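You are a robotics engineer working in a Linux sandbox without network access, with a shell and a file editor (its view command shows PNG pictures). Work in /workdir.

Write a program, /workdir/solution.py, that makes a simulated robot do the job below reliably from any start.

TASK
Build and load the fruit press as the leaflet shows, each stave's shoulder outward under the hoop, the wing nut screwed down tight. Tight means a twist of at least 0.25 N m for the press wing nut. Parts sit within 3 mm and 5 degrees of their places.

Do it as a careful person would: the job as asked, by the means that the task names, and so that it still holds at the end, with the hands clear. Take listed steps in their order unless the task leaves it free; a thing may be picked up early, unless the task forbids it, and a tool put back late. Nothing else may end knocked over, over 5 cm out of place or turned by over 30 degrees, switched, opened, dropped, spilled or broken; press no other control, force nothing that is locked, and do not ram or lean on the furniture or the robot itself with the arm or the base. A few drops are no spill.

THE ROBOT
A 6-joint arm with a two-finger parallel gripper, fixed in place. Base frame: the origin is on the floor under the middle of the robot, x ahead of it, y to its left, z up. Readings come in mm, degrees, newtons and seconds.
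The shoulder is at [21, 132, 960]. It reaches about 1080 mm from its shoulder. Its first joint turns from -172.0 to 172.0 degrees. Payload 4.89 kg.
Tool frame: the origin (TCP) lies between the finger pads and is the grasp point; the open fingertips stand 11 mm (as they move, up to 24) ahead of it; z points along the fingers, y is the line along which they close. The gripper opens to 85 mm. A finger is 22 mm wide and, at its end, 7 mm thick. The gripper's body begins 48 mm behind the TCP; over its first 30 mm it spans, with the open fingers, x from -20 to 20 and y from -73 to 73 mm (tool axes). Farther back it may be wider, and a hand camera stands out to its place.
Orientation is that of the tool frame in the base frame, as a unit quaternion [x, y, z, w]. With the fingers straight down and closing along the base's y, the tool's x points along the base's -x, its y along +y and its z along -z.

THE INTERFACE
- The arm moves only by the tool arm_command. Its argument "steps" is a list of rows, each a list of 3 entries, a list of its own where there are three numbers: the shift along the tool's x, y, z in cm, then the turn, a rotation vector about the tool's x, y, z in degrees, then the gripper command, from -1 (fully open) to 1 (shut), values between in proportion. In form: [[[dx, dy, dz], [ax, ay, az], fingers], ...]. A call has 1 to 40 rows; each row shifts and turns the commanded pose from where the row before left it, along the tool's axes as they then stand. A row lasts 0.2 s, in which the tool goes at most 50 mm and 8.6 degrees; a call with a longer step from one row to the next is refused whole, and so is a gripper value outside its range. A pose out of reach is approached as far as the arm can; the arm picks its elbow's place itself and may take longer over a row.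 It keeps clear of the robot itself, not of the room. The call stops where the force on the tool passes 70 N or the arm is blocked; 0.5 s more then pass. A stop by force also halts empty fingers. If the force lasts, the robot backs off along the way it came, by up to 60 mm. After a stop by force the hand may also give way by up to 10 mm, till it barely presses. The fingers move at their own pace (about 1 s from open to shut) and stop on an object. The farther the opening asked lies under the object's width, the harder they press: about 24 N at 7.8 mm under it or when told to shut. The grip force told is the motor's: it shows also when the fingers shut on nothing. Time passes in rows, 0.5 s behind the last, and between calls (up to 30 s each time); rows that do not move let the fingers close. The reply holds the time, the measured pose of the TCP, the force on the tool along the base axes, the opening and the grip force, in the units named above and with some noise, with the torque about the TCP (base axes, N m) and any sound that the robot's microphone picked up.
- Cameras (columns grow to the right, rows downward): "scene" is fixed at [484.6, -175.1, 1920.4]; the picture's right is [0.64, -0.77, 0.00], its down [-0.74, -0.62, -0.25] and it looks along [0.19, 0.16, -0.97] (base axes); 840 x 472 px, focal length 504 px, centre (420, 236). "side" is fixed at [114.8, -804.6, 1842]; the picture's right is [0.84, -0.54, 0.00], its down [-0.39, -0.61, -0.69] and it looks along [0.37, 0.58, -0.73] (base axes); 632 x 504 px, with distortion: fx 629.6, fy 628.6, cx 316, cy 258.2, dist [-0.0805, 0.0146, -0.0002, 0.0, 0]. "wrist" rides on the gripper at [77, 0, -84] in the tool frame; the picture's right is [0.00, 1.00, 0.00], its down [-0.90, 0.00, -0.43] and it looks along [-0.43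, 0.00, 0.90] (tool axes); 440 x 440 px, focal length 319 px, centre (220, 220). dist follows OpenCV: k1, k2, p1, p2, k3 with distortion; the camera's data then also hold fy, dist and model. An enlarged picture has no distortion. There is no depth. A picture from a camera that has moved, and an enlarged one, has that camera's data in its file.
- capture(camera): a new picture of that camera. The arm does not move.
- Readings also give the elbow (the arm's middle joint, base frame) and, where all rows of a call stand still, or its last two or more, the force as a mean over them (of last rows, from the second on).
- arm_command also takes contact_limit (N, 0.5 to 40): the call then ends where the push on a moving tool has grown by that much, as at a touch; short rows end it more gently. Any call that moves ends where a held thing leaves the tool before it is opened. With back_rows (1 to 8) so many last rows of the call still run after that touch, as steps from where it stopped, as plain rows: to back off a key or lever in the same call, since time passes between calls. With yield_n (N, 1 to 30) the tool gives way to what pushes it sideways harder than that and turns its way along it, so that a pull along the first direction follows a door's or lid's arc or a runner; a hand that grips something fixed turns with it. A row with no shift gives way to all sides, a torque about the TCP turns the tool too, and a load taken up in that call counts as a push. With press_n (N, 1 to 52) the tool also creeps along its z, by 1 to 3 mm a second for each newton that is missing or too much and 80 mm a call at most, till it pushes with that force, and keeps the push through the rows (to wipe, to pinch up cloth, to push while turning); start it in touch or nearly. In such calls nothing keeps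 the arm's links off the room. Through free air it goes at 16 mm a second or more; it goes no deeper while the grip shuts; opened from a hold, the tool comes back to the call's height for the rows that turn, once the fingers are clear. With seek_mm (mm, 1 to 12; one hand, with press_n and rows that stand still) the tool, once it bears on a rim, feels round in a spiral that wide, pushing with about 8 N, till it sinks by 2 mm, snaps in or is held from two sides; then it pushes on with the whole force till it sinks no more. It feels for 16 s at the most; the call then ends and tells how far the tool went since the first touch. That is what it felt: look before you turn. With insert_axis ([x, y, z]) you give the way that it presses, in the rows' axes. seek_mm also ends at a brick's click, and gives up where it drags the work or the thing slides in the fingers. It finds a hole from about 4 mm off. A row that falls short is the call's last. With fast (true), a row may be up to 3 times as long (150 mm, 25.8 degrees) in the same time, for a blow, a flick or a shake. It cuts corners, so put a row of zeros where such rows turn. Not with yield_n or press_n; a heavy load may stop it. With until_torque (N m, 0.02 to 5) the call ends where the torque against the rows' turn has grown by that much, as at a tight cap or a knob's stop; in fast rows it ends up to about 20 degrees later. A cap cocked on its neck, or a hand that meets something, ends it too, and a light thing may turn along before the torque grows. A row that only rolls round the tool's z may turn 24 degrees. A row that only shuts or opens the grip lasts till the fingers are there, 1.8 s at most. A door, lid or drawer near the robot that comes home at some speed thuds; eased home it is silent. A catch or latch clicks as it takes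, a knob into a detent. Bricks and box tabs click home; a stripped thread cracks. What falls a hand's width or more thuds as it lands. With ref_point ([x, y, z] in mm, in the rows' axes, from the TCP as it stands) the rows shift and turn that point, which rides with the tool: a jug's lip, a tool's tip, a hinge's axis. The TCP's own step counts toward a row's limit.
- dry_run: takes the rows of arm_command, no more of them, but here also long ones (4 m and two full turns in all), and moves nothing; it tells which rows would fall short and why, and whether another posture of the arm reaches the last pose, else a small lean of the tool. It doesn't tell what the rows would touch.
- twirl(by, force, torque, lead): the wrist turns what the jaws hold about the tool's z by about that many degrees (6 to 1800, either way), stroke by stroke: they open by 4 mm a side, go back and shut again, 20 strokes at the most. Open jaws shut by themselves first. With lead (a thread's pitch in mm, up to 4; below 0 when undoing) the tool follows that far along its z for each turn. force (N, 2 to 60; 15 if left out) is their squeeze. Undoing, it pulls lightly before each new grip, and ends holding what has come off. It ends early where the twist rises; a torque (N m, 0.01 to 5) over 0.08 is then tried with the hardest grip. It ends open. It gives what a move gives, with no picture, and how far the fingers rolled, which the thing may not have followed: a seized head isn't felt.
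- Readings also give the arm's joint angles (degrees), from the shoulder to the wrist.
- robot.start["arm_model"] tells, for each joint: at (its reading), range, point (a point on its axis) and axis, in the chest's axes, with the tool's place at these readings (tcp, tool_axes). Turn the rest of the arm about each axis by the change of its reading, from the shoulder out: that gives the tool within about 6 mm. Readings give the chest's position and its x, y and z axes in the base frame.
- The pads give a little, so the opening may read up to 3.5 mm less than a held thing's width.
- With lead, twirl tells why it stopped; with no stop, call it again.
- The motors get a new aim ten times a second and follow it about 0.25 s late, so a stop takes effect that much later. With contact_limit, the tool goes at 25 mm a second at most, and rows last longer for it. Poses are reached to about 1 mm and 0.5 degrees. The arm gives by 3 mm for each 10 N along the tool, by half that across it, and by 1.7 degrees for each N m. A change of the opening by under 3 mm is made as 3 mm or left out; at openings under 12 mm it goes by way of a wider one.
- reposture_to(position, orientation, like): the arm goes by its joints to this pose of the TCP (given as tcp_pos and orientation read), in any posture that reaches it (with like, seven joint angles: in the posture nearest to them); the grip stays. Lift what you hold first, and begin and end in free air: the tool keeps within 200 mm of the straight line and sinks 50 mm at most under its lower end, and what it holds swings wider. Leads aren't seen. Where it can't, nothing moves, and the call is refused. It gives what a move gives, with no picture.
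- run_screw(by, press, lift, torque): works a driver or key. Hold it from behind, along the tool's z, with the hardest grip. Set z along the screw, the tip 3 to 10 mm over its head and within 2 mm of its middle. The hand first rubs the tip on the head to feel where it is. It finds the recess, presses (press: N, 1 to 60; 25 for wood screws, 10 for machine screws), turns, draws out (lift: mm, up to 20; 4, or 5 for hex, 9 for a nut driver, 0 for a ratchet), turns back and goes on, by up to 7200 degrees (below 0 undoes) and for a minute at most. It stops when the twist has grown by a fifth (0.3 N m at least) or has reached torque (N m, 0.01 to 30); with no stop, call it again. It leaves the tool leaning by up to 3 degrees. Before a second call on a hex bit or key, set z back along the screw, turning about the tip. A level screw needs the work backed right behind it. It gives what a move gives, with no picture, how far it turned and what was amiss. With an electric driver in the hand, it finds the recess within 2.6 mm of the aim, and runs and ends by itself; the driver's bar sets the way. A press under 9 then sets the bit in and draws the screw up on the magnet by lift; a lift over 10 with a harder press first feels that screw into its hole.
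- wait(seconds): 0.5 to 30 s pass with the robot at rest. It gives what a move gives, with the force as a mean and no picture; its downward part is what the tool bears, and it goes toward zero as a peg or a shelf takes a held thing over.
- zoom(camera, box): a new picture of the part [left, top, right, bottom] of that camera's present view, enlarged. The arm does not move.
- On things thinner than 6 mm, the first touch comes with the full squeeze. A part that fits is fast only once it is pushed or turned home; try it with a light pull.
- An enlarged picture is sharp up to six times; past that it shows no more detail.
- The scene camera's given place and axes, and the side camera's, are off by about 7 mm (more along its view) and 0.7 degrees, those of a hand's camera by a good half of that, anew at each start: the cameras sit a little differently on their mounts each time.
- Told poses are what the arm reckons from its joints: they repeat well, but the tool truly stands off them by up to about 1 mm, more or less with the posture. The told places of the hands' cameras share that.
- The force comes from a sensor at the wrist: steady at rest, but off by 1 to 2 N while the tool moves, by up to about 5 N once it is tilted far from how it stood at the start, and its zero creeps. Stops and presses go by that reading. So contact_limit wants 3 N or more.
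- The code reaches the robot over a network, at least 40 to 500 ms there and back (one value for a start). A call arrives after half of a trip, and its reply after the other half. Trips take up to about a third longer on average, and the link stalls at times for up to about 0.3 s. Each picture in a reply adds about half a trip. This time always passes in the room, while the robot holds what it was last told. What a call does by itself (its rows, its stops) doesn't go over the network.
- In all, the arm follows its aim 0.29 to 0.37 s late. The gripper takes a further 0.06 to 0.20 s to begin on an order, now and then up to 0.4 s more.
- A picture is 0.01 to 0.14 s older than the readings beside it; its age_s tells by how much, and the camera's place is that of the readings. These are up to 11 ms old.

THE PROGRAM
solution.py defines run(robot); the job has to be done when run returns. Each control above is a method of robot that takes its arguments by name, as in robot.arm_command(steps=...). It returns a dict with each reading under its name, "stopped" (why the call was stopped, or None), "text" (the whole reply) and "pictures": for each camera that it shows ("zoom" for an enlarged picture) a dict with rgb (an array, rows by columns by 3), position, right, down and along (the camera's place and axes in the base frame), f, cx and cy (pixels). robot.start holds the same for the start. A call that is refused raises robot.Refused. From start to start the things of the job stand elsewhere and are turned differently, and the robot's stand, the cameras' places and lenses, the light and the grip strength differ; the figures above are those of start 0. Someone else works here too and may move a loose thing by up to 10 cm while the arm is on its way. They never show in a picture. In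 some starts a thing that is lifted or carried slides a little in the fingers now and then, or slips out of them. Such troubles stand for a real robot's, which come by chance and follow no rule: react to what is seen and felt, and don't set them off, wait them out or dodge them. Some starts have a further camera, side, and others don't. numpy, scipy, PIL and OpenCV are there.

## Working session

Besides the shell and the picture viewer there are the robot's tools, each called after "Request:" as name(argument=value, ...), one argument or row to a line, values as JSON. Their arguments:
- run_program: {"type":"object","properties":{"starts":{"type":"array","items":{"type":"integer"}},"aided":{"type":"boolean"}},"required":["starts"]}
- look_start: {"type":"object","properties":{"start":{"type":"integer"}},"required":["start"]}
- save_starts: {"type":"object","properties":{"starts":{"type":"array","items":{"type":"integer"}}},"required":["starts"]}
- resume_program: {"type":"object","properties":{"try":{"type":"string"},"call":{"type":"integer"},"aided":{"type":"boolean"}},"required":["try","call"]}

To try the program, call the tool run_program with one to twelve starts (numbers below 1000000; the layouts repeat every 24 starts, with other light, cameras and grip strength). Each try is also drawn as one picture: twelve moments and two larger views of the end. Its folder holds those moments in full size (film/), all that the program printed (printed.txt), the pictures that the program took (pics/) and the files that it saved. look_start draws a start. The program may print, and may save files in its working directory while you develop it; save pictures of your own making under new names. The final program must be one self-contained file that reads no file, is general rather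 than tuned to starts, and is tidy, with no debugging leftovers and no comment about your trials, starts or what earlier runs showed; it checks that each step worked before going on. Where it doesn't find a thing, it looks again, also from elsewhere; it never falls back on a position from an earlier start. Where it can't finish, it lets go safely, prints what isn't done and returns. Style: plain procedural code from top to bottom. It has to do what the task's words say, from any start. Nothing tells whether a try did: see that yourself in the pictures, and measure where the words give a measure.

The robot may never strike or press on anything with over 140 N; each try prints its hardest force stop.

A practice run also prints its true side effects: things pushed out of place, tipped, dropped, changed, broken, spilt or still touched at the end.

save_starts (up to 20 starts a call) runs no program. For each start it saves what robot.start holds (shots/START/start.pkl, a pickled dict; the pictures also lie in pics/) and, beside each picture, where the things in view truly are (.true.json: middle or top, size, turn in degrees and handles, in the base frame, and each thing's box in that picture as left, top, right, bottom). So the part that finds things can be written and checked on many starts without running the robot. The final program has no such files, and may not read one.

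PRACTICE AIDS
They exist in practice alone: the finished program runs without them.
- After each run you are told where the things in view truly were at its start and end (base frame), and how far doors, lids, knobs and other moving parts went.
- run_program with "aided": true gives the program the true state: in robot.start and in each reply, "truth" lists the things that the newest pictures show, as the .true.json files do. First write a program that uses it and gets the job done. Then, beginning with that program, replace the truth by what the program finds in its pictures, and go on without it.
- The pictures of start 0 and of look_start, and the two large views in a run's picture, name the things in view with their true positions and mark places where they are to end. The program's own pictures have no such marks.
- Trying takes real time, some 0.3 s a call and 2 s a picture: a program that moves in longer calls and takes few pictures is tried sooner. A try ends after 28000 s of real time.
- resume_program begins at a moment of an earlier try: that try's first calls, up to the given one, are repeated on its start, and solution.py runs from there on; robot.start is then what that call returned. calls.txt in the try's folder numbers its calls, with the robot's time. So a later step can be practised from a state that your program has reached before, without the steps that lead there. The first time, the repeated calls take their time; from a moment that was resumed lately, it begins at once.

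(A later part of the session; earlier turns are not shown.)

```bash
cd /workdir; cat src/f_find.py src/h_look.py
```

```text
# ---------------------------------------------------------------- finding things

def evidence(views, images, low, high, cell):
    """For each cell of a box, the mean of the images over the views that show it."""
    count = np.ceil((np.array(high) - low) / cell).astype(int) + 1
    total = np.zeros((count[2], count[0], count[1], 2), np.float32)
    for view, image in zip(views, images):
        lens = np.array([[view["f"], 0, view["centre"][0]], [0, view["f"], view["centre"][1]], [0, 0, 1]])
        lens = lens @ inverse(view["camera"])[:3]
        for height, layer in zip(low[2] + cell * np.arange(count[2]), total):
            shown = view["clear"] * (view["height"] < height + 4)
            warp = lens @ [[0, cell, low[0]], [cell, 0, low[1]], [0, 0, height], [0, 0, 1]]
            layer += cv2.warpPerspective(cv2.merge([image * shown, shown]), warp, layer.shape[1::-1],
                                         flags=cv2.WARP_INVERSE_MAP + cv2.INTER_LINEAR)
    return (total[..., 0] / np.maximum(total[..., 1], 1.7)).transpose(1, 2, 0)


def height_map(thing, view):
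    """For each pixel, the height at which it meets a thing; zero where it doesn't."""
    heights, points = np.zeros_like(view["clear"]), points_of(thing)
    pixels = np.round(project(view, points)).astype(int)[:, ::-1]
    inside = np.all((pixels >= 0) & (pixels < heights.shape), axis=1)
    np.maximum.at(heights, tuple(pixels[inside].T), np.float32(points[inside, 2]))
    size = 2 * int(SHAPES[thing["kind"]]["spacing"] * scale_at(view, middle_of(thing))) + 3
    return cv2.morphologyEx(heights, cv2.MORPH_CLOSE, np.ones((size, size))) * hull_mask(view, pieces_of(thing))


def cover(things, views, *ignored):
    """Marks in each view how high the known things stand that it shows, and which colours they account for."""
    for view in views:
        view["height"], front = np.zeros_like(view["clear"]), np.full(view["clear"].shape, -1, np.int8)
        shown = [thing for thing in things if not any(thing is other for other in ignored)
                 and in_sight(view, points_of(thing)[::20]).any()]
        for number, thing in enumerate(shown):
            heights = height_map(thing, view)
            front[heights > view["height"]] = number
            if thing["kind"] != "leaflet":
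                view["height"] = np.maximum(view["height"], heights)
        colours = [SHAPES[thing["kind"]]["colour"] for thing in shown]
        view["known"] = {name: cv2.dilate(np.uint8([name in ACCOUNTS_FOR.get(colour, [colour]) for colour in colours]
                                                   + [False])[front], np.ones((5, 5))) for name in COLOURS}


def judge(thing, views):
    """How much of a thing's outline and surface the pictures bear out, and how much of it they show."""
    kind = SHAPES[thing["kind"]]
    hits, fills, sights = [], [], 0.0
    for view in views:
        points, normals, image = silhouette_edges(thing, view)
        scale, shown = scale_at(view, middle_of(thing)), in_sight(view, points)
        found, falls = find_edges(view, points, normals, image, 2.5 * max(1.0, scale), max(2.0, scale))
        misses = norm(found - project(view, points)) / max(1.1, 0.9 * scale)
        hits.append((np.minimum(falls / 0.2, 1) / (1 + misses ** 4))[shown])
        points = apply(thing["pose"], kind["inner"])
        suits = (view["colours"][kind["colour"]] + kindred(kind["colour"], view)) / 2
        fills.append(sample(suits, project(view, points))[in_sight(view, points)])
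        sights += shown.mean() if len(shown) else 0.0
    match, fill = (sum(map(np.sum, part)) / (sum(map(len, part)) + 1) for part in (hits, fills))
    thing.update(score=match * min(1.0, fill / 0.7), fill=fill, sights=sights)
    return thing["score"]


def over_press(job, places):
    return norm(places[..., :2] - job["press"][:2, 3]) < 80


def in_press(job, thing):
    return over_press(job, middle_of(thing))


def rest_height(job, name, feet):
    """The height that a thing would rest on with its foot near each place: the table's, or its own in the press."""
    levels = np.array([job["table"]] + [job["press"][2, 3] + places[0][0][2]
                                        for kind, _, places in STEPS.values() if kind == name])
    return levels[abs(feet[..., 2:] - levels).argmin(-1) * over_press(job, feet)]


def guess_pose(job, name, volume, low, seed, attitudes):
    """A random search round a seed for the pose that best fills the volume: at rest in an attitude, or any."""
    kind, chance = SHAPES[name], job["chance"]
    inner, shell = len(kind["inner"]), len(kind["shell"])
    probes = (np.vstack([kind["inner"], kind["shell"]]) - kind["middle"]).astype(np.float32)
    weights = np.repeat([1 / inner, -0.7 / shell], [inner, shell])
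    count, axes = (1500 * len(attitudes), UP) if attitudes else (8000, np.ones(3))
    if attitudes:
        angles = np.c_[chance.uniform(0, 360, count), chance.choice(attitudes, count)]
        turns = Rotation.from_euler("ZYX", angles, degrees=True)
    else:
        turns = Rotation.random(count, chance)
    places = seed - turns.apply(chance.choice(kind["inner"], count) - kind["middle"])
    lever = 12 if name == "stave" and attitudes == UPRIGHT else kind["radius"]
    for jitter in (6.0, 4.0, 3.0, 2.0, 1.0, 0.0):
        matrices = turns.as_matrix().astype(np.float32)
        feet = places + np.outer((matrices[:, 2] @ (kind["corners"] - kind["middle"]).T).min(1), UP)
        level = rest_height(job, name, feet) if attitudes else np.maximum(feet[:, 2], job["table"] - 3)
        places[:, 2] += level - feet[:, 2]
        cells = np.round(((matrices @ probes.T).transpose(0, 2, 1) + (places - low)[:, None]) / CELL).astype(int)
        merits = volume[tuple(cells.clip(0, np.array(volume.shape) - 1).transpose(2, 0, 1))] @ weights
        order = np.argsort(-merits)
        result = pose_from(turns[order[0]], places[order[0]])
        keep = np.repeat(order[:count // 60], 20)
        places = places[keep] + chance.normal(0, jitter, (len(keep), 3))
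        turns = Rotation.from_rotvec(chance.normal(0, jitter / lever, (len(keep), 3)) * axes) * turns[keep]
    return result @ pose(-kind["middle"])


def best_fit(name, guesses, views, spread, reaches):
    """Fits each guess of a thing's pose to the pictures and gives the best outcome."""
    tries = [{"kind": name, "pose": guess} for guess in guesses]
    for thing in tries:
        fit(thing, views, spread, reaches)
        judge(thing, views)
    return max(tries, key=score_of)


def let_down(job, name, frame):
    """A thing's pose, raised or lowered till it rests."""
    foot = frame[2, 3] if frame[2, 2] > 0.99 else apply(frame, SHAPES[name]["corners"])[:, 2].min()
    return shifted(frame, (rest_height(job, name, np.r_[apply(frame, SHAPES[name]["middle"])[:2], foot]) - foot) * UP)


def laid_flat(job, name, frame):
    """The nearest pose in which a thing rests with one of its axes upright."""
    kind, axis = SHAPES[name], np.abs(frame[2, :3]).argmax()
    level = pose_from(Rotation.align_vectors([UP], [frame[:3, axis] * np.sign(frame[2, axis])])[0]) @ frame
    return let_down(job, name, shifted(level, apply(frame, kind["middle"]) - apply(level, kind["middle"])))


def lies_flat(job, thing, slack):
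    """Whether a thing rests flat, to within some mm and degrees."""
    flat = laid_flat(job, thing["kind"], thing["pose"])
    height = middle_of(thing)[2] - apply(flat, SHAPES[thing["kind"]]["middle"])[2]
    return abs(height) < slack and norm(turn_between(flat, thing["pose"])) < 2 * slack


def name_top(thing, before):
    """Of a thing's poses that look the same, takes the upright one, or else the nearest to a pose from before."""
    thing["pose"] = max((thing["pose"] @ twin for twin in SHAPES[thing["kind"]]["twins"]),
                        key=lambda frame: 4 * frame[2, 2] + np.sum(frame[:3, :3] * before[:3, :3]))


def settle(job, name, guess, views, resting):
    """The best fit of a rough pose, or of one that it could be mistaken for; if resting, a flat one only."""
    kind, thing = SHAPES[name], {"kind": name, "pose": guess, "score": 0.0}
    reaches = (12, 8, 5, 3, 2) if name == "rack" else (7, 5, 3, 2, 1.5)

    def variants(frame, step):
        yaws = {"stave": range(0, 360, step), "hoop": range(-20, 21, 10), "wing nut": range(-40, 41, 20)}.get(name, [0])
        rolls = (0, 180) if name == "stave" and frame[2, 2] < 0.9 else (0,)
        return [frame @ pose(kind["middle"], yaw, 0, roll) @ pose(-kind["middle"]) for yaw in yaws for roll in rolls]

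    if not resting:
        thing = best_fit(name, variants(guess, 90), views, TUMBLED, (10, 7) + reaches)
    if lies_flat(job, thing, 12):
        flat = laid_flat(job, name, thing["pose"])
        guesses = variants(flat, 45) if flat[2, 2] > 0.9 else [laid_flat(job, name, one) for one in variants(flat, 90)]
        flat = best_fit(name, guesses, views, STANDING, reaches)
        if name in HALF_MOONS and flat["pose"][2, 2] > 0.9 and flat["score"] < 0.75 < flat["fill"] + 0.15:
            guesses = [flat["pose"] @ pose(yaw=yaw) for yaw in range(0, 360, 45)]
            flat = best_fit(name, guesses, views, STANDING, (10,) + reaches)
        thing = flat if flat["score"] > thing["score"] - (0.14 if in_press(job, flat) else 0.07) else thing
    name_top(thing, guess)
    return thing


def showing(views, place, most=4):
    """The views that show a place best."""
    def merit(view):
        pixel = project(view, place)
        return sample(view["clear"], pixel[None])[0] * scale_at(view, place) * (1 - norm(pixel - 220) / 500)
    return sorted((view for view in views if merit(view) > 0), key=merit, reverse=True)[:most]


def short_of(job, names):
    """Those of the kinds of which not all are known."""
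    return [name for name in names if sum(thing["kind"] == name for thing in job["things"]) < SHAPES[name]["count"]]


def unknown_volume(views, colour, low, high):
    """Where the views show a colour; what known things account for counts less."""
    return evidence(views, [view["colours"][colour] * (1 - np.float32(0.6) * view["known"][colour])
                            for view in views], low, high, CELL)


def seeds_of(job, views, name, low, high):
    """The places in a box that most look like a piece of an unknown thing of a kind, best first."""
    volume = unknown_volume(views, SHAPES[name]["colour"], low, high)
    merit = ndimage.uniform_filter(volume, 3)
    if name != "rack":
        merit -= 0.7 * np.maximum(ndimage.uniform_filter(volume, (25, 25, 1)) - 0.4, 0)
    best = merit.max(2)
    cells = np.argwhere((best == ndimage.maximum_filter(best, 7)) & (best > 0.55))
    cells = cells[np.argsort(-best[tuple(cells.T)])]
    seeds = low + CELL * np.c_[cells, merit.argmax(2)[tuple(cells.T)]]
    return seeds[on_table(job, seeds) & (norm(seeds[:, :2] - job["arm"]["axis"][:2]) < FARTHEST)]


def search(job, views, names, seeds, upright, patience):
    """Adds things of these kinds, all of one colour, that the views show at the seeds."""
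    colour, tried = SHAPES[names[0]]["colour"], []
    for seed in seeds:
        if len(tried) == patience or not (short_of(job, names) or upright and not tried and names[0] in CROWD):
            return
        near = showing(views, seed, 5)
        fresh = [sample(view["colours"][colour] * (1 - view["known"][colour]), project(view, seed[None]))[0]
                 for view in near if in_sight(view, seed[None])]
        if (sum(fresh) < max(0.8, 0.4 * len(fresh)) or any(norm(seed - place) < 30 for place in tried)
                or over_press(job, seed) and not short_of(job, names)):
            continue
        span = 2 * SHAPES[names[0]]["radius"] + 10
        low = np.r_[seed[:2] - span, job["table"] + 2]
        volume = unknown_volume(near, colour, low, np.r_[seed[:2] + span, seed[2] + 100])
        tries = [(name, attitudes) for name in (names if upright else short_of(job, names))
                 for attitudes in ([UPRIGHT] if upright else [[one] for one in LYING.get(name, UPRIGHT)] + [None])]
        thing = max((settle(job, name, guess_pose(job, name, volume, low, seed, attitudes), near, upright)
                     for name, attitudes in tries), key=score_of)
        least = 0.5 if short_of(job, [thing["kind"]]) and (upright or in_press(job, thing)) else 0.6
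        if thing["score"] > least and thing["sights"] > 1.1 and could_lie_so(job, thing):
            job["things"].append(thing)
            cover(job["things"], views)
        else:
            tried.append(seed)


def could_lie_so(job, thing):
    """Whether a thing has its room to itself and something to rest on."""
    kind, points = SHAPES[thing["kind"]], points_of(thing)
    for other in job["things"]:
        inner = apply(inverse(other["pose"]) @ thing["pose"], kind["inner"])
        if np.mean(outside(SHAPES[other["kind"]]["planes"], inner) < 0) > 0.3:
            return False
    others = apply(inverse(thing["pose"]), around(obstacles(job), middle_of(thing), kind["radius"] + 10))
    return points[:, 2].min() < job["table"] + 10 or len(others) > 0 and outside(kind["planes"], others).min() < 8


def on_table(job, points, margin=15.0):
    return (points[..., :2] @ job["edges"][:, :2].T + job["edges"][:, 2]).max(-1) < -margin


def patches(views, images, low, high, cell=5.0):
    """The patches at the height of low in which the images are bright, as lists of places, largest first."""
    bright = evidence(views, images, low, (*high[:2], low[2]), cell)[..., 0] > 0.5
    labels, count = ndimage.label(ndimage.binary_opening(bright, iterations=2))
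    return sorted((np.argwhere(labels == k + 1) * cell + low[:2] for k in range(count)), key=len, reverse=True)


def map_table(job, views, low, high):
    """Finds the table's edges, and the leaflet by the long edge that it stands on."""
    bare = [np.float32((norm(view["tints"][..., :2]) < 0.035) & (view["tints"][..., 2] > -0.2)) for view in views]
    job["bare"] = np.vstack([patch for patch in patches(views, bare, low, high) if len(patch) > 100])
    job["edges"] = ConvexHull(job["bare"]).equations
    cover(job["things"], views)
    paper = patches(views, [view["colours"]["white"] for view in views], low, high)
    paper = [patch[on_table(job, patch, 0)] for patch in paper]
    paper = np.vstack([np.zeros((0, 2))] + [patch for patch in paper if len(patch) > 200])
    if len(paper):
        corners = cv2.approxPolyDP(cv2.convexHull(paper.astype(np.float32)), 12, True)[:, 0]
        sides = corners - np.roll(corners, -1, axis=0)
        front = np.argmax(sides[:, 1])
        place = (*(corners[front] - sides[front] / 2), job["table"])
        leaflet = {"pose": pose(place, heading(sides[front]) - 90)}
        along = [pose((0, offset, 0)) for offset in range(-160, 161, 40)]
        for steps in (along, [pose((x, 0, 0), yaw) for x in (-40, -20, 0) for yaw in (-9, 0, 9)], along):
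            guesses = [leaflet["pose"] @ step for step in steps]
            leaflet = best_fit("leaflet", guesses, views, (20, 30, 1, 0.5, 0.5, 10), (25, 15, 10, 6, 4))
        job["things"].append(leaflet)


def find_things(job, views, low, high, patience):
    """Looks in a box for what is not known yet: first for things that stand, then for any that have tumbled."""
    cover(job["things"], views)
    for upright in (True, False):
        for names in (["rack"], ["pulp bundle", "board"], ["stave"], ["block"], ["wing nut"], ["hoop"]):
            if short_of(job, names) and (upright or names[0] != "rack") or upright and names[0] in CROWD:
                search(job, views, names, seeds_of(job, views, names[0], low, high), upright, patience)


def refresh(job, thing, views):
    """Fits a known thing anew, and forgets it where the views don't bear it out."""
    name, flat = thing["kind"], lies_flat(job, thing, 1.5)
    guess = laid_flat(job, name, thing["pose"]) if flat else thing["pose"]
    spread = STANDING if flat else STACKED if guess[2, 2] > 0.998 else TUMBLED
    found = best_fit(name, [guess], views, spread, (4, 2, 1.5, 1))
    if found["sights"] < 1.2:
        return
    if found["score"] < 0.85 or spread == TUMBLED or flat and not (thing.get("sure") and guess[2, 2] > 0.9):
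        found = max(found, settle(job, name, guess, views, flat), key=score_of)
    if found["score"] < 0.8:
        free = best_fit(name, [found["pose"]], views, TUMBLED, (7, 5, 3, 2, 1.5))
        found = free if free["score"] > found["score"] + (0.15 if in_press(job, thing) else 0.1) else found
    thing.update(found, sure=found["score"] > 0.75)
    if found["score"] < (0.4 if name == "hoop" or in_press(job, thing) else 0.5):
        forget(job, thing)


def look_again(job, views, low, high, patience):
    """Brings what is known of the loose things in a box up to date."""
    for thing in [thing for thing in job["things"] if is_loose(thing)]:
        place = middle_of(thing)
        if np.all((place > low) & (place < high)) and (near := showing(views, place)):
            cover(job["things"], near, thing)
            refresh(job, thing, near)
    find_things(job, views, low, high, patience)


def is_loose(thing):
    return thing["kind"] not in FIXTURES and "place" not in thing


def is_known(job, thing):
    return any(thing is other for other in job["things"])


def forget(job, thing):
    job["things"] = [other for other in job["things"] if other is not thing]


# ---------------------------------------------------------------- looking round

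def find_base(job, height, yaw):
    """Finds the red base with the hand at a height and a yaw, and the table's colour round the base."""
    move(job, column(job, job["aim"], [height - job["aim"][2, 3]]))
    job["mount"], views = np.zeros(6), []
    for row in ([(590, 170), (620, 0), (590, -170)], [(480, -420), (450, 0), (480, 420)]):
        for x, y in row:
            move(job, swing_path(job["arm"], job["aim"], tool_pose((x, y, height), yaw)))
            views.append(take_view(job))
        low = np.array([400, -600, height - 650])
        volume = evidence(views, [view["colours"]["red"] for view in views], low, low + (700, 1200, 400), 10.0) ** 2
        radii = norm(np.stack(np.mgrid[-12:13, -12:13], axis=-1)) * 10
        disc = np.where(radii < 92, 1.0, -0.5 * (radii < 120)) / np.sum(radii < 92)
        response = cv2.filter2D(np.ascontiguousarray(volume), -1, disc)
        if response.max() > 0.4:
            break
    else:
        return None
    top = low + 10 * np.array(np.unravel_index(response.argmax(), response.shape))
    ring = top + [radius * direction(angle) for radius in range(130, 260, 8) for angle in range(0, 360, 3)] - 45 * UP
    tints = np.vstack([sample(log_colours(view["rgb"]), project(view, ring))[in_sight(view, ring), :2]
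                       for view in views])
    job["cast"] = np.median(tints, axis=0)
    for radius in (0.1, 0.05, 0.03):
        job["cast"] = np.median(tints[norm(tints - job["cast"]) < radius], axis=0)
    views = [prepare_view(job, view) for view in views]
    guesses = [pose(top - 45 * UP, yaw) for yaw in range(0, 360, 30)]
    return best_fit("base", guesses, views, (30, 30, 30, 0.01, 0.01, 20), (20, 14, 9, 6, 4))


def red_limbs(frame, views):
    """How red the views are where the base would have its feet and its spout in a pose."""
    points = SHAPES["base"]["surface"]
    points = apply(frame, points[norm(points[:, :2]) > 100])
    return np.mean(np.concatenate([sample(view["colours"]["red"], project(view, points))[in_sight(view, points)]
                                   for view in views]))


def fit_base(job, base, views):
    """Fits the base's pose and the error of the camera's mount. Gives the share of its edges that fit."""
    spread, fits = (20, 20, 20, 0.01, 0.01, 5), []
    rough = fit(base, views, spread, (12, 8, 6, 4, 3), mount=job["mount"])
    for yaw in range(0, 180, 6):
        turned = dict(base, pose=base["pose"] @ pose(yaw=yaw))
        for view in views:
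            view["camera"] = nudged(view["told"], rough)
        mount = fit(turned, views, spread, (3, 2, 2, 1.5, 1, 1, 0.7, 0.7), top_edges, rough)
        match = np.mean([find_edges(view, *top_edges(turned, view), 2, 2)[1] > 0.15 for view in views])
        fits.append((match, turned["pose"], mount))
    match, frame, job["mount"] = max(fits, key=lambda one: one[0])
    base["pose"] = max(frame, frame @ pose(yaw=180), key=lambda one: red_limbs(one, views))
    return match


def note_press(job, base):
    job["table"], job["press"] = base["pose"][2, 3], base["pose"] @ pose(FLOOR_OVER_TABLE * UP)
    job["things"] = [base, {"kind": "spindle", "pose": job["press"]}]


def calibrate(job, base):
    """Measures the base from all sides and squares the working frame with it. False where its edges don't fit."""
    note_press(job, base)
    top, views = apply(base["pose"], 55 * UP), []
    for side, distance, slant, aside in ((100, 300, 25, 0), (0, 360, 25, 120), (0, 380, 6, 0), (0, 290, 25, 0),
                                         (0, 310, 48, 0), (0, 360, 25, -120), (-80, 300, 25, 0), (-155, 300, 25, 0)):
        look_from(job, top + (0, aside, 0), side, distance, slant)
        views.append(take_view(job, top, 115))
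    match = fit_base(job, base, views)
    skew = wrapped(heading(base["pose"][:3, 0]), 90)
    base["pose"] = turn_frame(job, skew if match > 0.7 and abs(skew) < 35 else 0) @ base["pose"]
    note_press(job, base)
    return match > 0.7


def find_press(job):
    """Finds the base where the scene camera looks and measures it; if need be with a second look."""
    scene, height = job["robot"].start["pictures"]["scene"], job["tool"][2, 3]
    eye, along = np.array(scene["position"]), np.array(scene["along"])
    turn_frame(job, heading(eye + along * (height - 400 - eye[2]) / along[2]))
    for yaw in (0, 25):
        base = find_base(job, height, yaw)
        if base and calibrate(job, base):
            return True
    return False


def survey(job, side=0.0):
    """Looks over the whole table from a side, and notes what is on it."""
    middle, views = np.r_[job["press"][:2, 3], job["table"]], []
    for x, turn, row in ((-70, 20, range(-520, 601, 220)), (170, -20, range(580, -521, -220))):
        for y in row:
            look_from(job, middle + (x, y, 0), side + turn, 440)
            views.append(take_view(job))
    low, high = middle + (-330, -750, 0), middle + (460, 800, 190)
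    if "edges" not in job:
        map_table(job, views, low, high)
    look_again(job, views, low + 2 * UP, high, 8)


def inspect(job, place, sides=(-50, 50), distance=280, slant=CAMERA_TILT):
    """Looks at a place from near by."""
    target, views = np.r_[place[:2], max(place[2], job["table"] + 25)], []
    for side in sides:
        look_from(job, target, side, distance, slant)
        views.append(take_view(job))
    low = np.r_[place[:2] - 170, job["table"] + 2]
    look_again(job, views, low, low + (340, 340, 190), 3)
    return views


def press_views(job, height, sides):
    target, views = apply(job["press"], height * UP), []
    for side in sides:
        look_from(job, target, side, 270)
        views.append(take_view(job, target, 110))
    return views


def inspect_press(job):
    """Looks into the press from all round, for parts that lie loose in it."""
    views, low = press_views(job, 70, (-140, -45, 45, 140)), np.r_[job["press"][:2, 3] - 80, job["table"] + 30]
    look_again(job, views, low, low + (160, 160, 170), 3)
    return views


def study(job, thing):
    """Looks at a thing before it is taken, and from more sides if it has tumbled. False where it isn't there."""
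    if in_press(job, thing):
        inspect_press(job)
    elif stands(thing):
        inspect(job, middle_of(thing))
    if is_known(job, thing) and not (stands(thing) or in_press(job, thing)):
        inspect(job, middle_of(thing), (-125, -45, 45, 125), 240, 38)
    return is_known(job, thing)
```

```bash
cd /workdir; cat dev/tail.py; cat dev/rs.py; cat dev/x_res.py; cat dev/x_drop.py; cat lf lg; ls runs | tail -20
```

```text
# ======================= development wrapper =======================
import pickle as _pk, time as _time, copy as _copy
np.set_printoptions(suppress=True, precision=1, linewidth=200); import warnings; warnings.simplefilter("ignore", UserWarning)
_P = {'depth': 0}
class _Proxy:
    def __init__(s, robot): s._r = robot; s.start = robot.start; s.Refused = robot.Refused; s.n = 0; s.t = 0; s.truth = robot.start.get('truth'); s.log = open('calls.log', 'w')
    def __getattr__(s, name):
        def call(**kw):
            r = getattr(s._r, name)(**kw); s.n += 1; s.t = r.get('time_s') or s.t
            if 'truth' in r: s.truth = r['truth']
            known = ('text','truth','pictures','stopped','chest axes','chest position','elbow','joint angles','orientation','time_s','tcp_pos','ft_force','wrist_torque','grip_width','finger_force',"joints allow a turn about the tool's z of",'taken')
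            a = {k: (len(v) if k == 'steps' else v) for k, v in kw.items()}
            st = (r.get('stopped') or '').replace('the force on the tool changed by as much as was asked', 'TOUCH').replace("; the commanded pose now lies on the row's line, as far along as the tool got", '')
            ex = {k: v for k, v in r.items() if k not in known and k != 'mean force' and 'times; it has' not in k and not k.startswith('stopped in')} or ''
            s.log.write('#%d %s %s t%s p%s F%s T%s w%s/%s %s %s\n' % (s.n, name[:4], a, r.get('time_s'), r.get('tcp_pos'), r.get('ft_force'), r.get('wrist_torque'), r.get('grip_width'), r.get('finger_force'), st, ex)); s.log.flush()
            if ex or (st and 'TOUCH' not in st and 'torque grew' not in st): _log('!!', st, ex, r.get('tcp_pos'), 'w', r.get('grip_width'))
            return r
        return call
def _log(*a):
    if 'p' in _P: _P['f'].write('#%d t%d ' % (_P['p'].n, _P['p'].t) + ' '.join(str(x) for x in a) + '\n'); _P['f'].flush()
def _e(T): return '%s%s' % (T[:3, 3], Rotation.from_matrix(T[:3, :3]).as_euler('ZYX', degrees=True))
def _t(t): return t and '%s %s s%.2f f%.2f v%.1f' % (t['kind'], _e(t['pose']), t.get('score', -1), t.get('fill', -1), t.get('sights', -1))
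def _state(job): return _copy.deepcopy({k: v for k, v in job.items() if k != 'robot'})
def _wrap(name, after):
    f = globals().get(name)
    if not f: return
    def g(job, *a, **k):
        before = _copy.deepcopy(job['held']) if isinstance(job, dict) and 'held' in job else None
        n = len(job.get('things', [])); t0 = _time.process_time()
        r = f(job, *a, **k); _P['dt'] = _time.process_time() - t0; after(job, r, before, *a); return r
    globals()[name] = g
def _view(job, v, b, *a):
    p = _P['p']; v['n'] = p.n
    _pk.dump({**{k: v[k] for k in ('told','camera','f','rgb','tool','width','centre','n')}, 'truth': p.truth, 'job': {k: x for k, x in _state(job).items() if k != 'bare' or 'bare' not in _P}}, open('v%04d.pkl' % p.n, 'wb'))
    if 'bare' in job: _P['bare'] = 1
_wrap('take_view', _view)
_wrap('calibrate', lambda job, r, b, base: _log('calibrate', r, _t(base), job['mount'], 'frame', round(heading(job['frame'][:3, 0]), 1)))
_wrap('survey', lambda job, r, b, *a: _log('survey %.0fs' % _P['dt'], 'short', short_of(job, SHAPES), ' '.join('%s%d' % (t['kind'][:2], 100 * t.get('score', 0)) for t in job['things'] if 'place' not in t)))
_wrap('inspect_press', lambda job, r, b: _log('inspect_press %.0fs' % _P['dt'], [v['n'] for v in r], [_t(dict(t, pose=inverse(job['press']) @ t['pose'])) for t in job['things'] if is_loose(t) and in_press(job, t)], 'short', short_of(job, SHAPES)))
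_wrap('inspect', lambda job, r, b, place, *a: _log('inspect %.0fs' % _P['dt'], place[:2].round(), [v['n'] for v in r], ' '.join('%s%d' % (t['kind'][:2], 100 * t.get('score', 0)) for t in sorted(job['things'], key=lambda t: norm(middle_of(t) - place)) if is_loose(t) and norm(middle_of(t) - place) < 170), 'short', short_of(job, SHAPES)))
def _plan(p): return 'grip %s w%.0f o%.0f c%.1f -> %s' % (_e(p['grip']), p['width'], p['opening'], p['total'], p['goal'].get('place', (0, _e(p['goal']['pose'])))[1])
_wrap('take', lambda job, r, b, t, p: _log('TAKE', r, _t(t), _plan(p), 'w', job['width']))
def _held(job, r, b, *a):
    d = b['grip'] @ inverse(job['held']['grip']); k = SHAPES[b['kind']]
    tr = [dict(t, centre=apply(job['frame'], t['centre'])) for t in _P['p'].truth or []]
    tr = [t for t in tr if norm(t['centre'] - apply(held_pose(job), k['middle'])) < 20]
    big = norm(d[:3, 3]) > 2 or norm(turn_between(np.eye(4), d)) > 2 
    _log('  held', b['kind'][:2], _e(d), 'w', job['width'], 'err', *(tr and (apply(inverse(held_pose(job)), tr[0]['centre']) - k['middle'], tr[0]['tilt'], round(np.degrees(np.arccos(min(1, held_pose(job)[2, 2]))))) or ()), 'SLID' if big else '')
_wrap('measure_held', _held)
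_wrap('borne_out', lambda job, r, b, t, *a: _log('  borne', r, _t(_P['fits'][-1])[:2], '%.2f f%.2f v%.2f' % tuple(_P['fits'][-1][k] for k in ('score', 'fill', 'sights')), 'held' if job['held'] else 'grip' if job['opening'] == 0 else 'pre'))
_so = slide_out
def slide_out(job):
    a = job['aim']; _so(job)
    if a is not job['aim']: _log('  SLIDE_OUT', (job['aim'] - a)[:3, 3])
_wrap('lower', lambda job, r, b, goal, *a: _log('  lower', r, job['held'] and (inverse(goal) @ held_pose(job))[:3, 3]))
_wrap('carry', lambda job, r, b, *a: _log('  carry', r, '%.1fs' % _P['dt'], job['tool'][:3, 3].round()))
_wrap('make_way', lambda job, r, b, *a: _log('make_way %.0fs' % _P['dt'], _t(r[0]), bool(r[1])))
_wrap('work_on', lambda job, r, b, step, t: step not in steps_to_do(job) and (_log('STEP', step, True), _pk.dump(_state(job), open('state_%04d.pkl' % _P['p'].n, 'wb'))))
_bf = best_fit
def best_fit(*a):
    r = _bf(*a); _P['fits'] = (_P.get('fits', []) + [r])[-2:]; return r
def _chk(job, r, b, t, v):
    f = max([x for x in _P['fits'] if x['kind'] == t['kind']], key=score_of); _P['fits'] = []
    _log('  CHECK', 'place' in t, _t(dict(f, pose=inverse(t['goal']) @ f['pose'])))
_pv = press_views
def press_views(*a):
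    _P['fits'] = []; return _pv(*a)
_wrap('in_place', _chk)
_wrap('tighten', lambda job, r, b: _log('  tighten', r, job['tool'][2, 3].round(1), job['twist']))
_wrap('stroke', lambda job, r, b: _P['f'].write('[%.1f %.2f]' % (job['tool'][2, 3], job['twist'])))
for _n in ('start_nut', 'screw_down', 'look_for_fallen', 'check_press', 'put_aside', 'drag', 'let_tip'):
    _wrap(_n, lambda job, r, b, *a, _n=_n: _log(' ', _n, r if not isinstance(r, dict) else _t(r), *[_t(x) for x in a if isinstance(x, dict) and 'kind' in x and 'pose' in x]))
_run = run
def run(robot):
    _P['f'] = open('log.txt', 'w'); _P['p'] = _Proxy(robot)
    try: (globals().get('_test') or _run)(_P['p'])
    finally: _log('END cpu %.0f' % _time.process_time())
def _resume(robot, run, n):
    import glob
    d = glob.glob('/workdir/runs/%s*' % run)[0]
    job = _pk.load(open(d + '/v%04d.pkl' % n, 'rb'))['job']; job['robot'] = robot
    for f in sorted(glob.glob(d + '/v*.pkl')):
        if 'bare' in job: break
        job.update({k: v for k, v in _pk.load(open(f, 'rb'))['job'].items() if k == 'bare'})
    job.setdefault('tight', False); job['arm'].setdefault('front', -heading(job.get('frame', np.eye(4))[0, :3])); job.setdefault('frame', np.eye(4))
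    return job
RUN = ('048_start74', 328); UNTIL = 4
exec(open('/workdir/dev/rs.py').read())
def _test(robot):
    job = _resume(robot, *RUN)
    for s in list(STEPS)[UNTIL:]: del STEPS[s]
    look_for_fallen(job, {'kind': 'hoop', 'grip': pose((85, 0, 25), 180, 0, 180)})
    build(job)
_R = np.random.default_rng(int(_time.time())); _D = {'p': {'stave': 0.35, 'pulp bundle': 0.0, 'board': 0.4, 'block': 0.4, 'hoop': 0.6, 'wing nut': 0.6}}
_move0 = move
def move(job, path, step=45.0, **o):
    h = job['held']
    if h and step == 21 and not o and not h.get('rolled'):
        h['rolled'] = 1
        if h['moves'] == 1 and not _D.get(h['kind'] + 'last') and _R.random() < _D['p'][h['kind']] and len(path) > 5:
            _D[h['kind'] + 'last'] = 1
            k = int(_R.integers(3, min(len(path), 24)))
            if not _move0(job, path[:k], step): return False
            job['opening'] = min(85, job['width'] + 14)
            _move0(job, path[k:k + 2] or path[-1:], step)
            set_grip(job, job['opening']); set_grip(job, 0); job['aim'] = job['tool']
            _log('!! INJECT', h['kind'], job['tool'][:3, 3].round(), 'foot', round(held_pose(job)[2, 3] - job['table']), 'r', round(norm((job['tool'] - job['press'])[:2, 3])), 'w', job['width'])
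            return False
        _D[h['kind'] + 'last'] = 0
    return _move0(job, path, step, **o)
#!/bin/bash
# troubles only
for r in "$@"; do echo "== $r"; /workdir/lg $r 'CHECK False|borne False|TAKE F|make|STEP.*False|!!|fallen|aside|drag|SLID|nut False|tighten|surv|lower F|carry F' 170 | sed -e 's/^\[.*\]#/#/' -e 's/; the commanded pose.*measured one//' -e 's/ grip \[.*//' -e 's/ ba[0-9]* sp0//'; done
#!/bin/bash
# compact log view: lg RUN [grep pattern]
sed -e 's/  */ /g' -e 's/\[ /[/g' -e 's/ \]/]/g' -e 's/short \[\]//' -e 's/ f-*[01]\.[0-9]* v-*[0-9.]*//g' -e 's/array//g' -e 's/ t[0-9]* / /' /workdir/runs/$1*/log.txt | grep -E "${2:-.}" | cut -c1-${3:-190}
044_start52
045_start52
046_start55
046_start56
046_start57
046_start58
046_start59
046_start60
046_start61
046_start63
047_start56
048_start72
048_start73
048_start74
048_start75
048_start76
048_start77
048_start78
048_start79
049_start74
```

```bash
cd /workdir; ./lg 049_start74 . 200 | sed -n 1,70p; sed -n 108,122p runs/049_start74/calls.log | cut -c1-220
```

```text
#11 inspect_press 4s [5, 7, 9, 11] ['hoop [57.7 -18.7 29.7][-47.3 48.8 -22.2] s0.63'] 
#11 CHECK True stave [-0.1 -0.6 1.4][-0.4 0.8 -2.] s0.91
#11 CHECK False stave [1. -1. 3.7][1.2 -0.7 -0.8] s0.42
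#11 CHECK True stave [0.7 -0.9 1.][-0. -0.7 -0.7] s0.85
#11 CHECK False stave [-3.6 -2.1 -1.7][0.1 3.4 -2.9] s0.36
#11 CHECK True stave [1. 0.6 -5.2][-0.7 0.3 1.8] s0.66
#11 CHECK True stave [0.2 -0.2 0.9][-1. -0.4 -0.5] s0.76
#11 CHECK True stave [-0.4 1.1 1.3][2.1 1.4 1.] s0.82
#11 CHECK True stave [0.4 -1.8 1.3][-2.1 -0.4 -1.3] s0.82
#11 CHECK True stave [0.4 0.6 1.][-0.1 -0.4 0.3] s0.86
#11 CHECK True stave [0.8 -0.4 1.4][-0.3 -0.4 -0.3] s0.81
#11 check_press None
#17 inspect 2s [789. 24.] [13, 15, 17] st80 ho68 st83 
#17 look_for_fallen None
#25 inspect_press 3s [19, 21, 23, 25] ['stave [60.1 21.6 2.8][19.5 3.6 5.] s0.89', 'stave [37.3 -51.9 2.6][-53.4 2.1 -4.3] s0.84', 'hoop [57.8 -18.8 29.3][-47.9 48.7 -22.5] s0.66'] 
#34 inspect_press 3s [28, 30, 32, 34] ['stave [60. 21.7 3.][19.5 3.6 5.1] s0.90', 'stave [36.9 -51.6 2.7][-53.1 2.5 -4.4] s0.85', 'hoop [57.7 -18.9 29.6][-47.7 48.8 -22.6] s0.66'] 
#43 inspect_press 2s [37, 39, 41, 43] ['stave [60.1 21.6 3.][19.7 3.5 5.1] s0.89', 'stave [37.2 -51.2 2.7][-53. 2.5 -4.] s0.87', 'hoop [57.8 -18.7 29.6][-47.8 48.8 -22.5] s0.66'] 
#43 make_way 1s hoop [817.8 -18.9 812.3][-47.8 48.8 -22.5] s0.66 True
#43 make_way 4s hoop [817.8 -18.9 812.3][-47.8 48.8 -22.5] s0.66 True
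#46 borne True ho 0.73 pre
#50 borne True ho 0.65 grip
#50 TAKE True hoop [817.5 -19. 812.3][-47.5 48.8 -22.4] s0.66 grip [29.4 -64.3 28.6][30. -30. 180.] w5 o19 c18.4 -> [615. 264.8 740.7][0. 0. 0.] w 4.9
#52 carry True 2.0s [644. 200. 781.]
#53 borne True ho 0.49 held
#53 held ho [0. 0. -0.][-0. 0. -0.] w 5.2 err 
#55 lower True [-0.1 -0.3 -0.6]
#65 inspect_press 1s [59, 61, 63, 65] ['stave [60.4 20.3 -0.][18.9 0. -0.] s0.79', 'stave [37.2 -51.7 0.][-52.9 -0. -0.] s0.86'] 
#67 borne True st 0.69 pre
#71 borne True st 0.84 grip
#71 TAKE True stave [821.2 20.3 782.7][19. -0.2 0.] s0.79 grip [-1.8 0. 105.5][-90. 0. 180.] w10 o32 c3.3 -> 0 w 9.9
#74 lower True [0.6 -0. -0.1]
#85 inspect_press 1s [79, 81, 83, 85] ['stave [37.5 -51.5 0.][-52.7 -0. -0.] s0.83'] 
#87 borne True st 0.89 pre
#91 borne True st 0.79 grip
#91 TAKE True stave [797.7 -51.8 782.7][-52.5 -0.1 0.] s0.83 grip [-1.8 0. 105.5][-90. 0. 180.] w10 o32 c3.3 -> 8 w 9.9
#94 lower True [0.2 0. 0.2]
#104 inspect_press 1s [98, 100, 102, 104] [] 
#104 CHECK True stave [-0.2 -0.5 1.][-0.5 0.2 -0.] s0.91
#104 CHECK True stave [0.6 -0.7 1.5][-0. -0.7 -0.5] s0.86
#104 CHECK True stave [1.1 1.4 -5.1][0.3 -0.3 2.3] s0.66
#104 CHECK True stave [1. -0.3 1.1][-0.7 -0.8 -0.6] s0.81
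#104 CHECK True stave [0.1 1.1 1.8][1.9 1.1 0.9] s0.81
#104 CHECK True stave [0.2 -0.2 1.1][-2. -0.2 -0.3] s0.77
#104 CHECK True stave [0.1 0.8 0.][0.2 -0.1 0.3] s0.83
#104 CHECK True stave [0.6 -0.6 1.8][-0.1 -0.4 -0.5] s0.83
#104 CHECK True stave [0.8 -0. 1.][-0.3 -0.6 0.3] s0.81
#104 CHECK True stave [0.3 0.3 1.4][1. -0.3 0.4] s0.87
#104 check_press None
#104 STEP the staves True
#108 inspect 1s [615. 265.] [106, 108] ho54 
#110 borne True ho 0.39 pre
#114 borne True ho 0.72 grip
#114 TAKE True hoop [615.7 264. 740.7][-2.4 0. 0.1] s0.55 grip [85. -0. 26.][-180. 0. -180.] w16 o38 c4.5 -> 0 w 15.9
#116 carry True 0.9s [760. -86. 924.]
#117 borne True ho 0.18 held
#117 held ho [0. -0. 0.][-0. 0. 0.] w 19.1 err 
#119 lower False [1.4 0.3 33.]
#121 borne True ho 0.12 held
#121 held ho [0. 0. -0.][0. 0. 0.] w 19.1 err 
#123 lower False [1. -0.5 32.3]
#125 borne True ho 0.11 held
#125 held ho [0. -0. -0.][0. 0. 0.] w 18.8 err 
#127 lower False [0.5 -0.4 32.6]
#129 borne True ho 0.21 held
#129 held ho [-0. 0. -0.][-0. 0. 0.] w 18.8 err 
#130 lower False [3.5 -1.1 36.4]
#132 borne True ho 0.16 held
#132 held ho [0. -0. 0.][-0. 0. -0.] w 18.3 err 
#134 lower False [1.9 -1. 33.9]
#136 borne True ho 0.12 held
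#108 capt {'camera': 'wrist'} tNone pNone FNone TNone wNone/None  
#109 arm_ {'steps': 18} t1056.3 p[701.2, 260.8, 847.0] F[0.9, -0.7, 0.7] T[0.12, 0.15, 0.03] w38.0/0.0  
#110 capt {'camera': 'wrist'} tNone pNone FNone TNone wNone/None  
#111 arm_ {'steps': 5} t1058.3 p[701.1, 260.0, 801.7] F[0.6, -0.6, 0.9] T[0.09, 0.09, 0.04] w38.0/0.2  
#112 arm_ {'steps': 9, 'contact_limit': 5} t1060.8 p[701.1, 260.0, 766.7] F[1.0, -0.6, 0.8] T[0.1, 0.15, 0.03] w38.0/0.0  
#113 arm_ {'steps': 2} t1062.6 p[701.0, 260.0, 766.7] F[0.4, -0.6, 0.9] T[0.09, 0.12, -0.01] w15.9/20.8  
#114 capt {'camera': 'wrist'} tNone pNone FNone TNone wNone/None  
#115 arm_ {'steps': 33} t1071.1 p[731.8, -65.8, 934.3] F[-5.1, -4.6, 2.6] T[0.16, 0.13, 0.49] w16.8/20.8  
#116 arm_ {'steps': 6, 'contact_limit': 6.0} t1073.8 p[759.8, -86.3, 924.0] F[-2.2, -1.2, -0.4] T[0.16, 0.1, 0.32] w19.1/20.7  
#117 zoom {'camera': 'wrist', 'box': [10, 0, 430, 420]} tNone pNone FNone TNone wNone/None  
#118 arm_ {'steps': 2, 'contact_limit': 6.0} t1075.2 p[760.9, -86.8, 922.0] F[-4.7, -3.4, 2.8] T[0.07, -0.02, 0.5] w19.1/21.1  
#119 arm_ {'steps': 27, 'contact_limit': 6.0} t1077.0 p[760.6, -87.3, 919.4] F[-1.5, -2.6, 2.2] T[0.12, 0.05, 0.33] w19.1/21.0 stopped in row 6: TOUCH 
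#120 arm_ {'steps': 3} t1078.4 p[760.2, -86.2, 923.9] F[-4.0, -7.2, -0.1] T[-0.05, 0.08, 0.41] w19.1/20.8  
#121 zoom {'camera': 'wrist', 'box': [10, 0, 430, 420]} tNone pNone FNone TNone wNone/None  
#122 arm_ {'steps': 2, 'contact_limit': 6.0} t1079.9 p[759.0, -85.8, 920.4] F[-4.0, -8.6, 1.7] T[0.05, 0.15, 0.48] w19.1/20.3  
```

```bash
cd /workdir; for r in runs/04[4-8]*; do n=$(basename $r); ./lg $n 'TAKE.*hoop' 200 | sed -e "s/^/$n /"; done | cut -c1-200; cat dev/t24.py | head -30
```

```text
046_start55 #323 TAKE True hoop [792.6 -214.8 740.5][8.6 -0. 0.] s0.59 grip [85. 0. 26.][-180. 0. -180.] w16 o38 c4.0 -> 0 w 15.9
046_start56 #307 TAKE True hoop [874. -408.8 740.6][3.5 0. -0.] s0.56 grip [-85. -0. 26.][-0. 0. 180.] w16 o38 c4.7 -> 0 w 16.1
046_start57 #459 TAKE True hoop [866.1 -384. 739.9][24.5 -0. -0.] s0.61 grip [-85. 0. 25.9][0. 0. 180.] w16 o38 c4.7 -> 0 w 16.0
046_start58 #348 TAKE True hoop [856.7 -375.6 739.6][-72.4 0. 0.] s0.60 grip [-85. 0. 26.][180. 0. 180.] w16 o38 c4.8 -> 0 w 16.1
046_start59 #350 TAKE True hoop [848.9 -260.8 740.1][49.4 -0. -0.] s0.54 grip [85. 0. 25.9][-180. 0. -180.] w16 o38 c4.2 -> 0 w 16.0
046_start60 #327 TAKE True hoop [912.3 -468.7 741.3][94.4 0. -0.] s0.61 grip [88.5 -0. 28.][-0. 15. 180.] w16 o38 c5.3 -> 0 w 15.9
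046_start61 #378 TAKE True hoop [843.2 -419.1 739.6][104.9 -0. -0.] s0.58 grip [85. 0. 26.][-0. 0. 180.] w16 o38 c4.7 -> 0 w 15.8
046_start63 #348 TAKE True hoop [887.5 -386.4 741.3][94.2 0. -0.] s0.56 grip [85. 0. 25.9][-180. 0. -180.] w16 o38 c4.6 -> 0 w 16.0
048_start72 #364 TAKE True hoop [888.8 -293.6 740.4][100.8 -0. -0.2] s0.51 grip [85. 0. 26.][180. 0. 180.] w16 o38 c4.3 -> 0 w 16.1
048_start73 #340 TAKE True hoop [892. -387.1 740.4][76.6 -0. -0.2] s0.59 grip [85. -0. 25.9][-180. 0. -180.] w16 o38 c4.3 -> 0 w 16.0
048_start74 #323 TAKE True hoop [928.3 -223.4 740.7][95. -0. 0.] s0.58 grip [85. 0. 25.9][180. 0. 180.] w16 o38 c4.2 -> 0 w 15.9
048_start75 #341 TAKE True hoop [849.4 -344.4 740.6][52.6 -0. -0.] s0.56 grip [85. 0. 25.9][180. 0. 180.] w16 o38 c4.8 -> 0 w 16.0
048_start76 #326 TAKE True hoop [868.5 -531.6 741.][-11.3 -0. 0.] s0.64 grip [-85. 0. 26.][180. 0. 180.] w16 o38 c5.2 -> 0 w 15.9
048_start77 #345 TAKE True hoop [745.7 -421. 740.6][-6.7 -0. -0.] s0.60 grip [85. 0. 25.9][180. 0. 180.] w16 o38 c4.7 -> 0 w 16.0
048_start78 #348 TAKE True hoop [857. -429.3 740.][36.5 -0. 0.1] s0.55 grip [-85. 0. 26.][-180. 0. -180.] w16 o38 c4.7 -> 0 w 16.0
048_start79 #474 TAKE True hoop [792.8 -214.6 739.5][8.3 -0. -0.2] s0.58 grip [85. 0. 26.][0. 0. 180.] w16 o38 c4.0 -> 0 w 16.0
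from load import *
exec(source()); G=globals(); exec(open('rs.py').read().replace('_pk','pickle'))
job=_resume(None,sys.argv[1],int(sys.argv[2]))
h=[t for t in job['things'] if t['kind']=='hoop'][0]
pts=obstacles(job,h); spots=free_spots(job,h,pose()); print(len(spots), in_press(job,h)); t0=time.time(); gs=grips_for(job,h); print(len(gs),time.time()-t0)
for g in gs:
    r=room_to_take(job,g,pts)
    if r[0]>0: print(g['grip'][:3,3].round(), round(lean_of(g['grip'])), 'lean',round(lean_of(g['tool'])), round(heading(g['tool'][:3,2])), g['tool'][:3,3].round(), np.round(r,1), round(max(room_to_set(job,s,g,pts) for s in spots),1))
p=plan_aside(job,h); print(p and (p['grip'][:3,3],p['total']))
```

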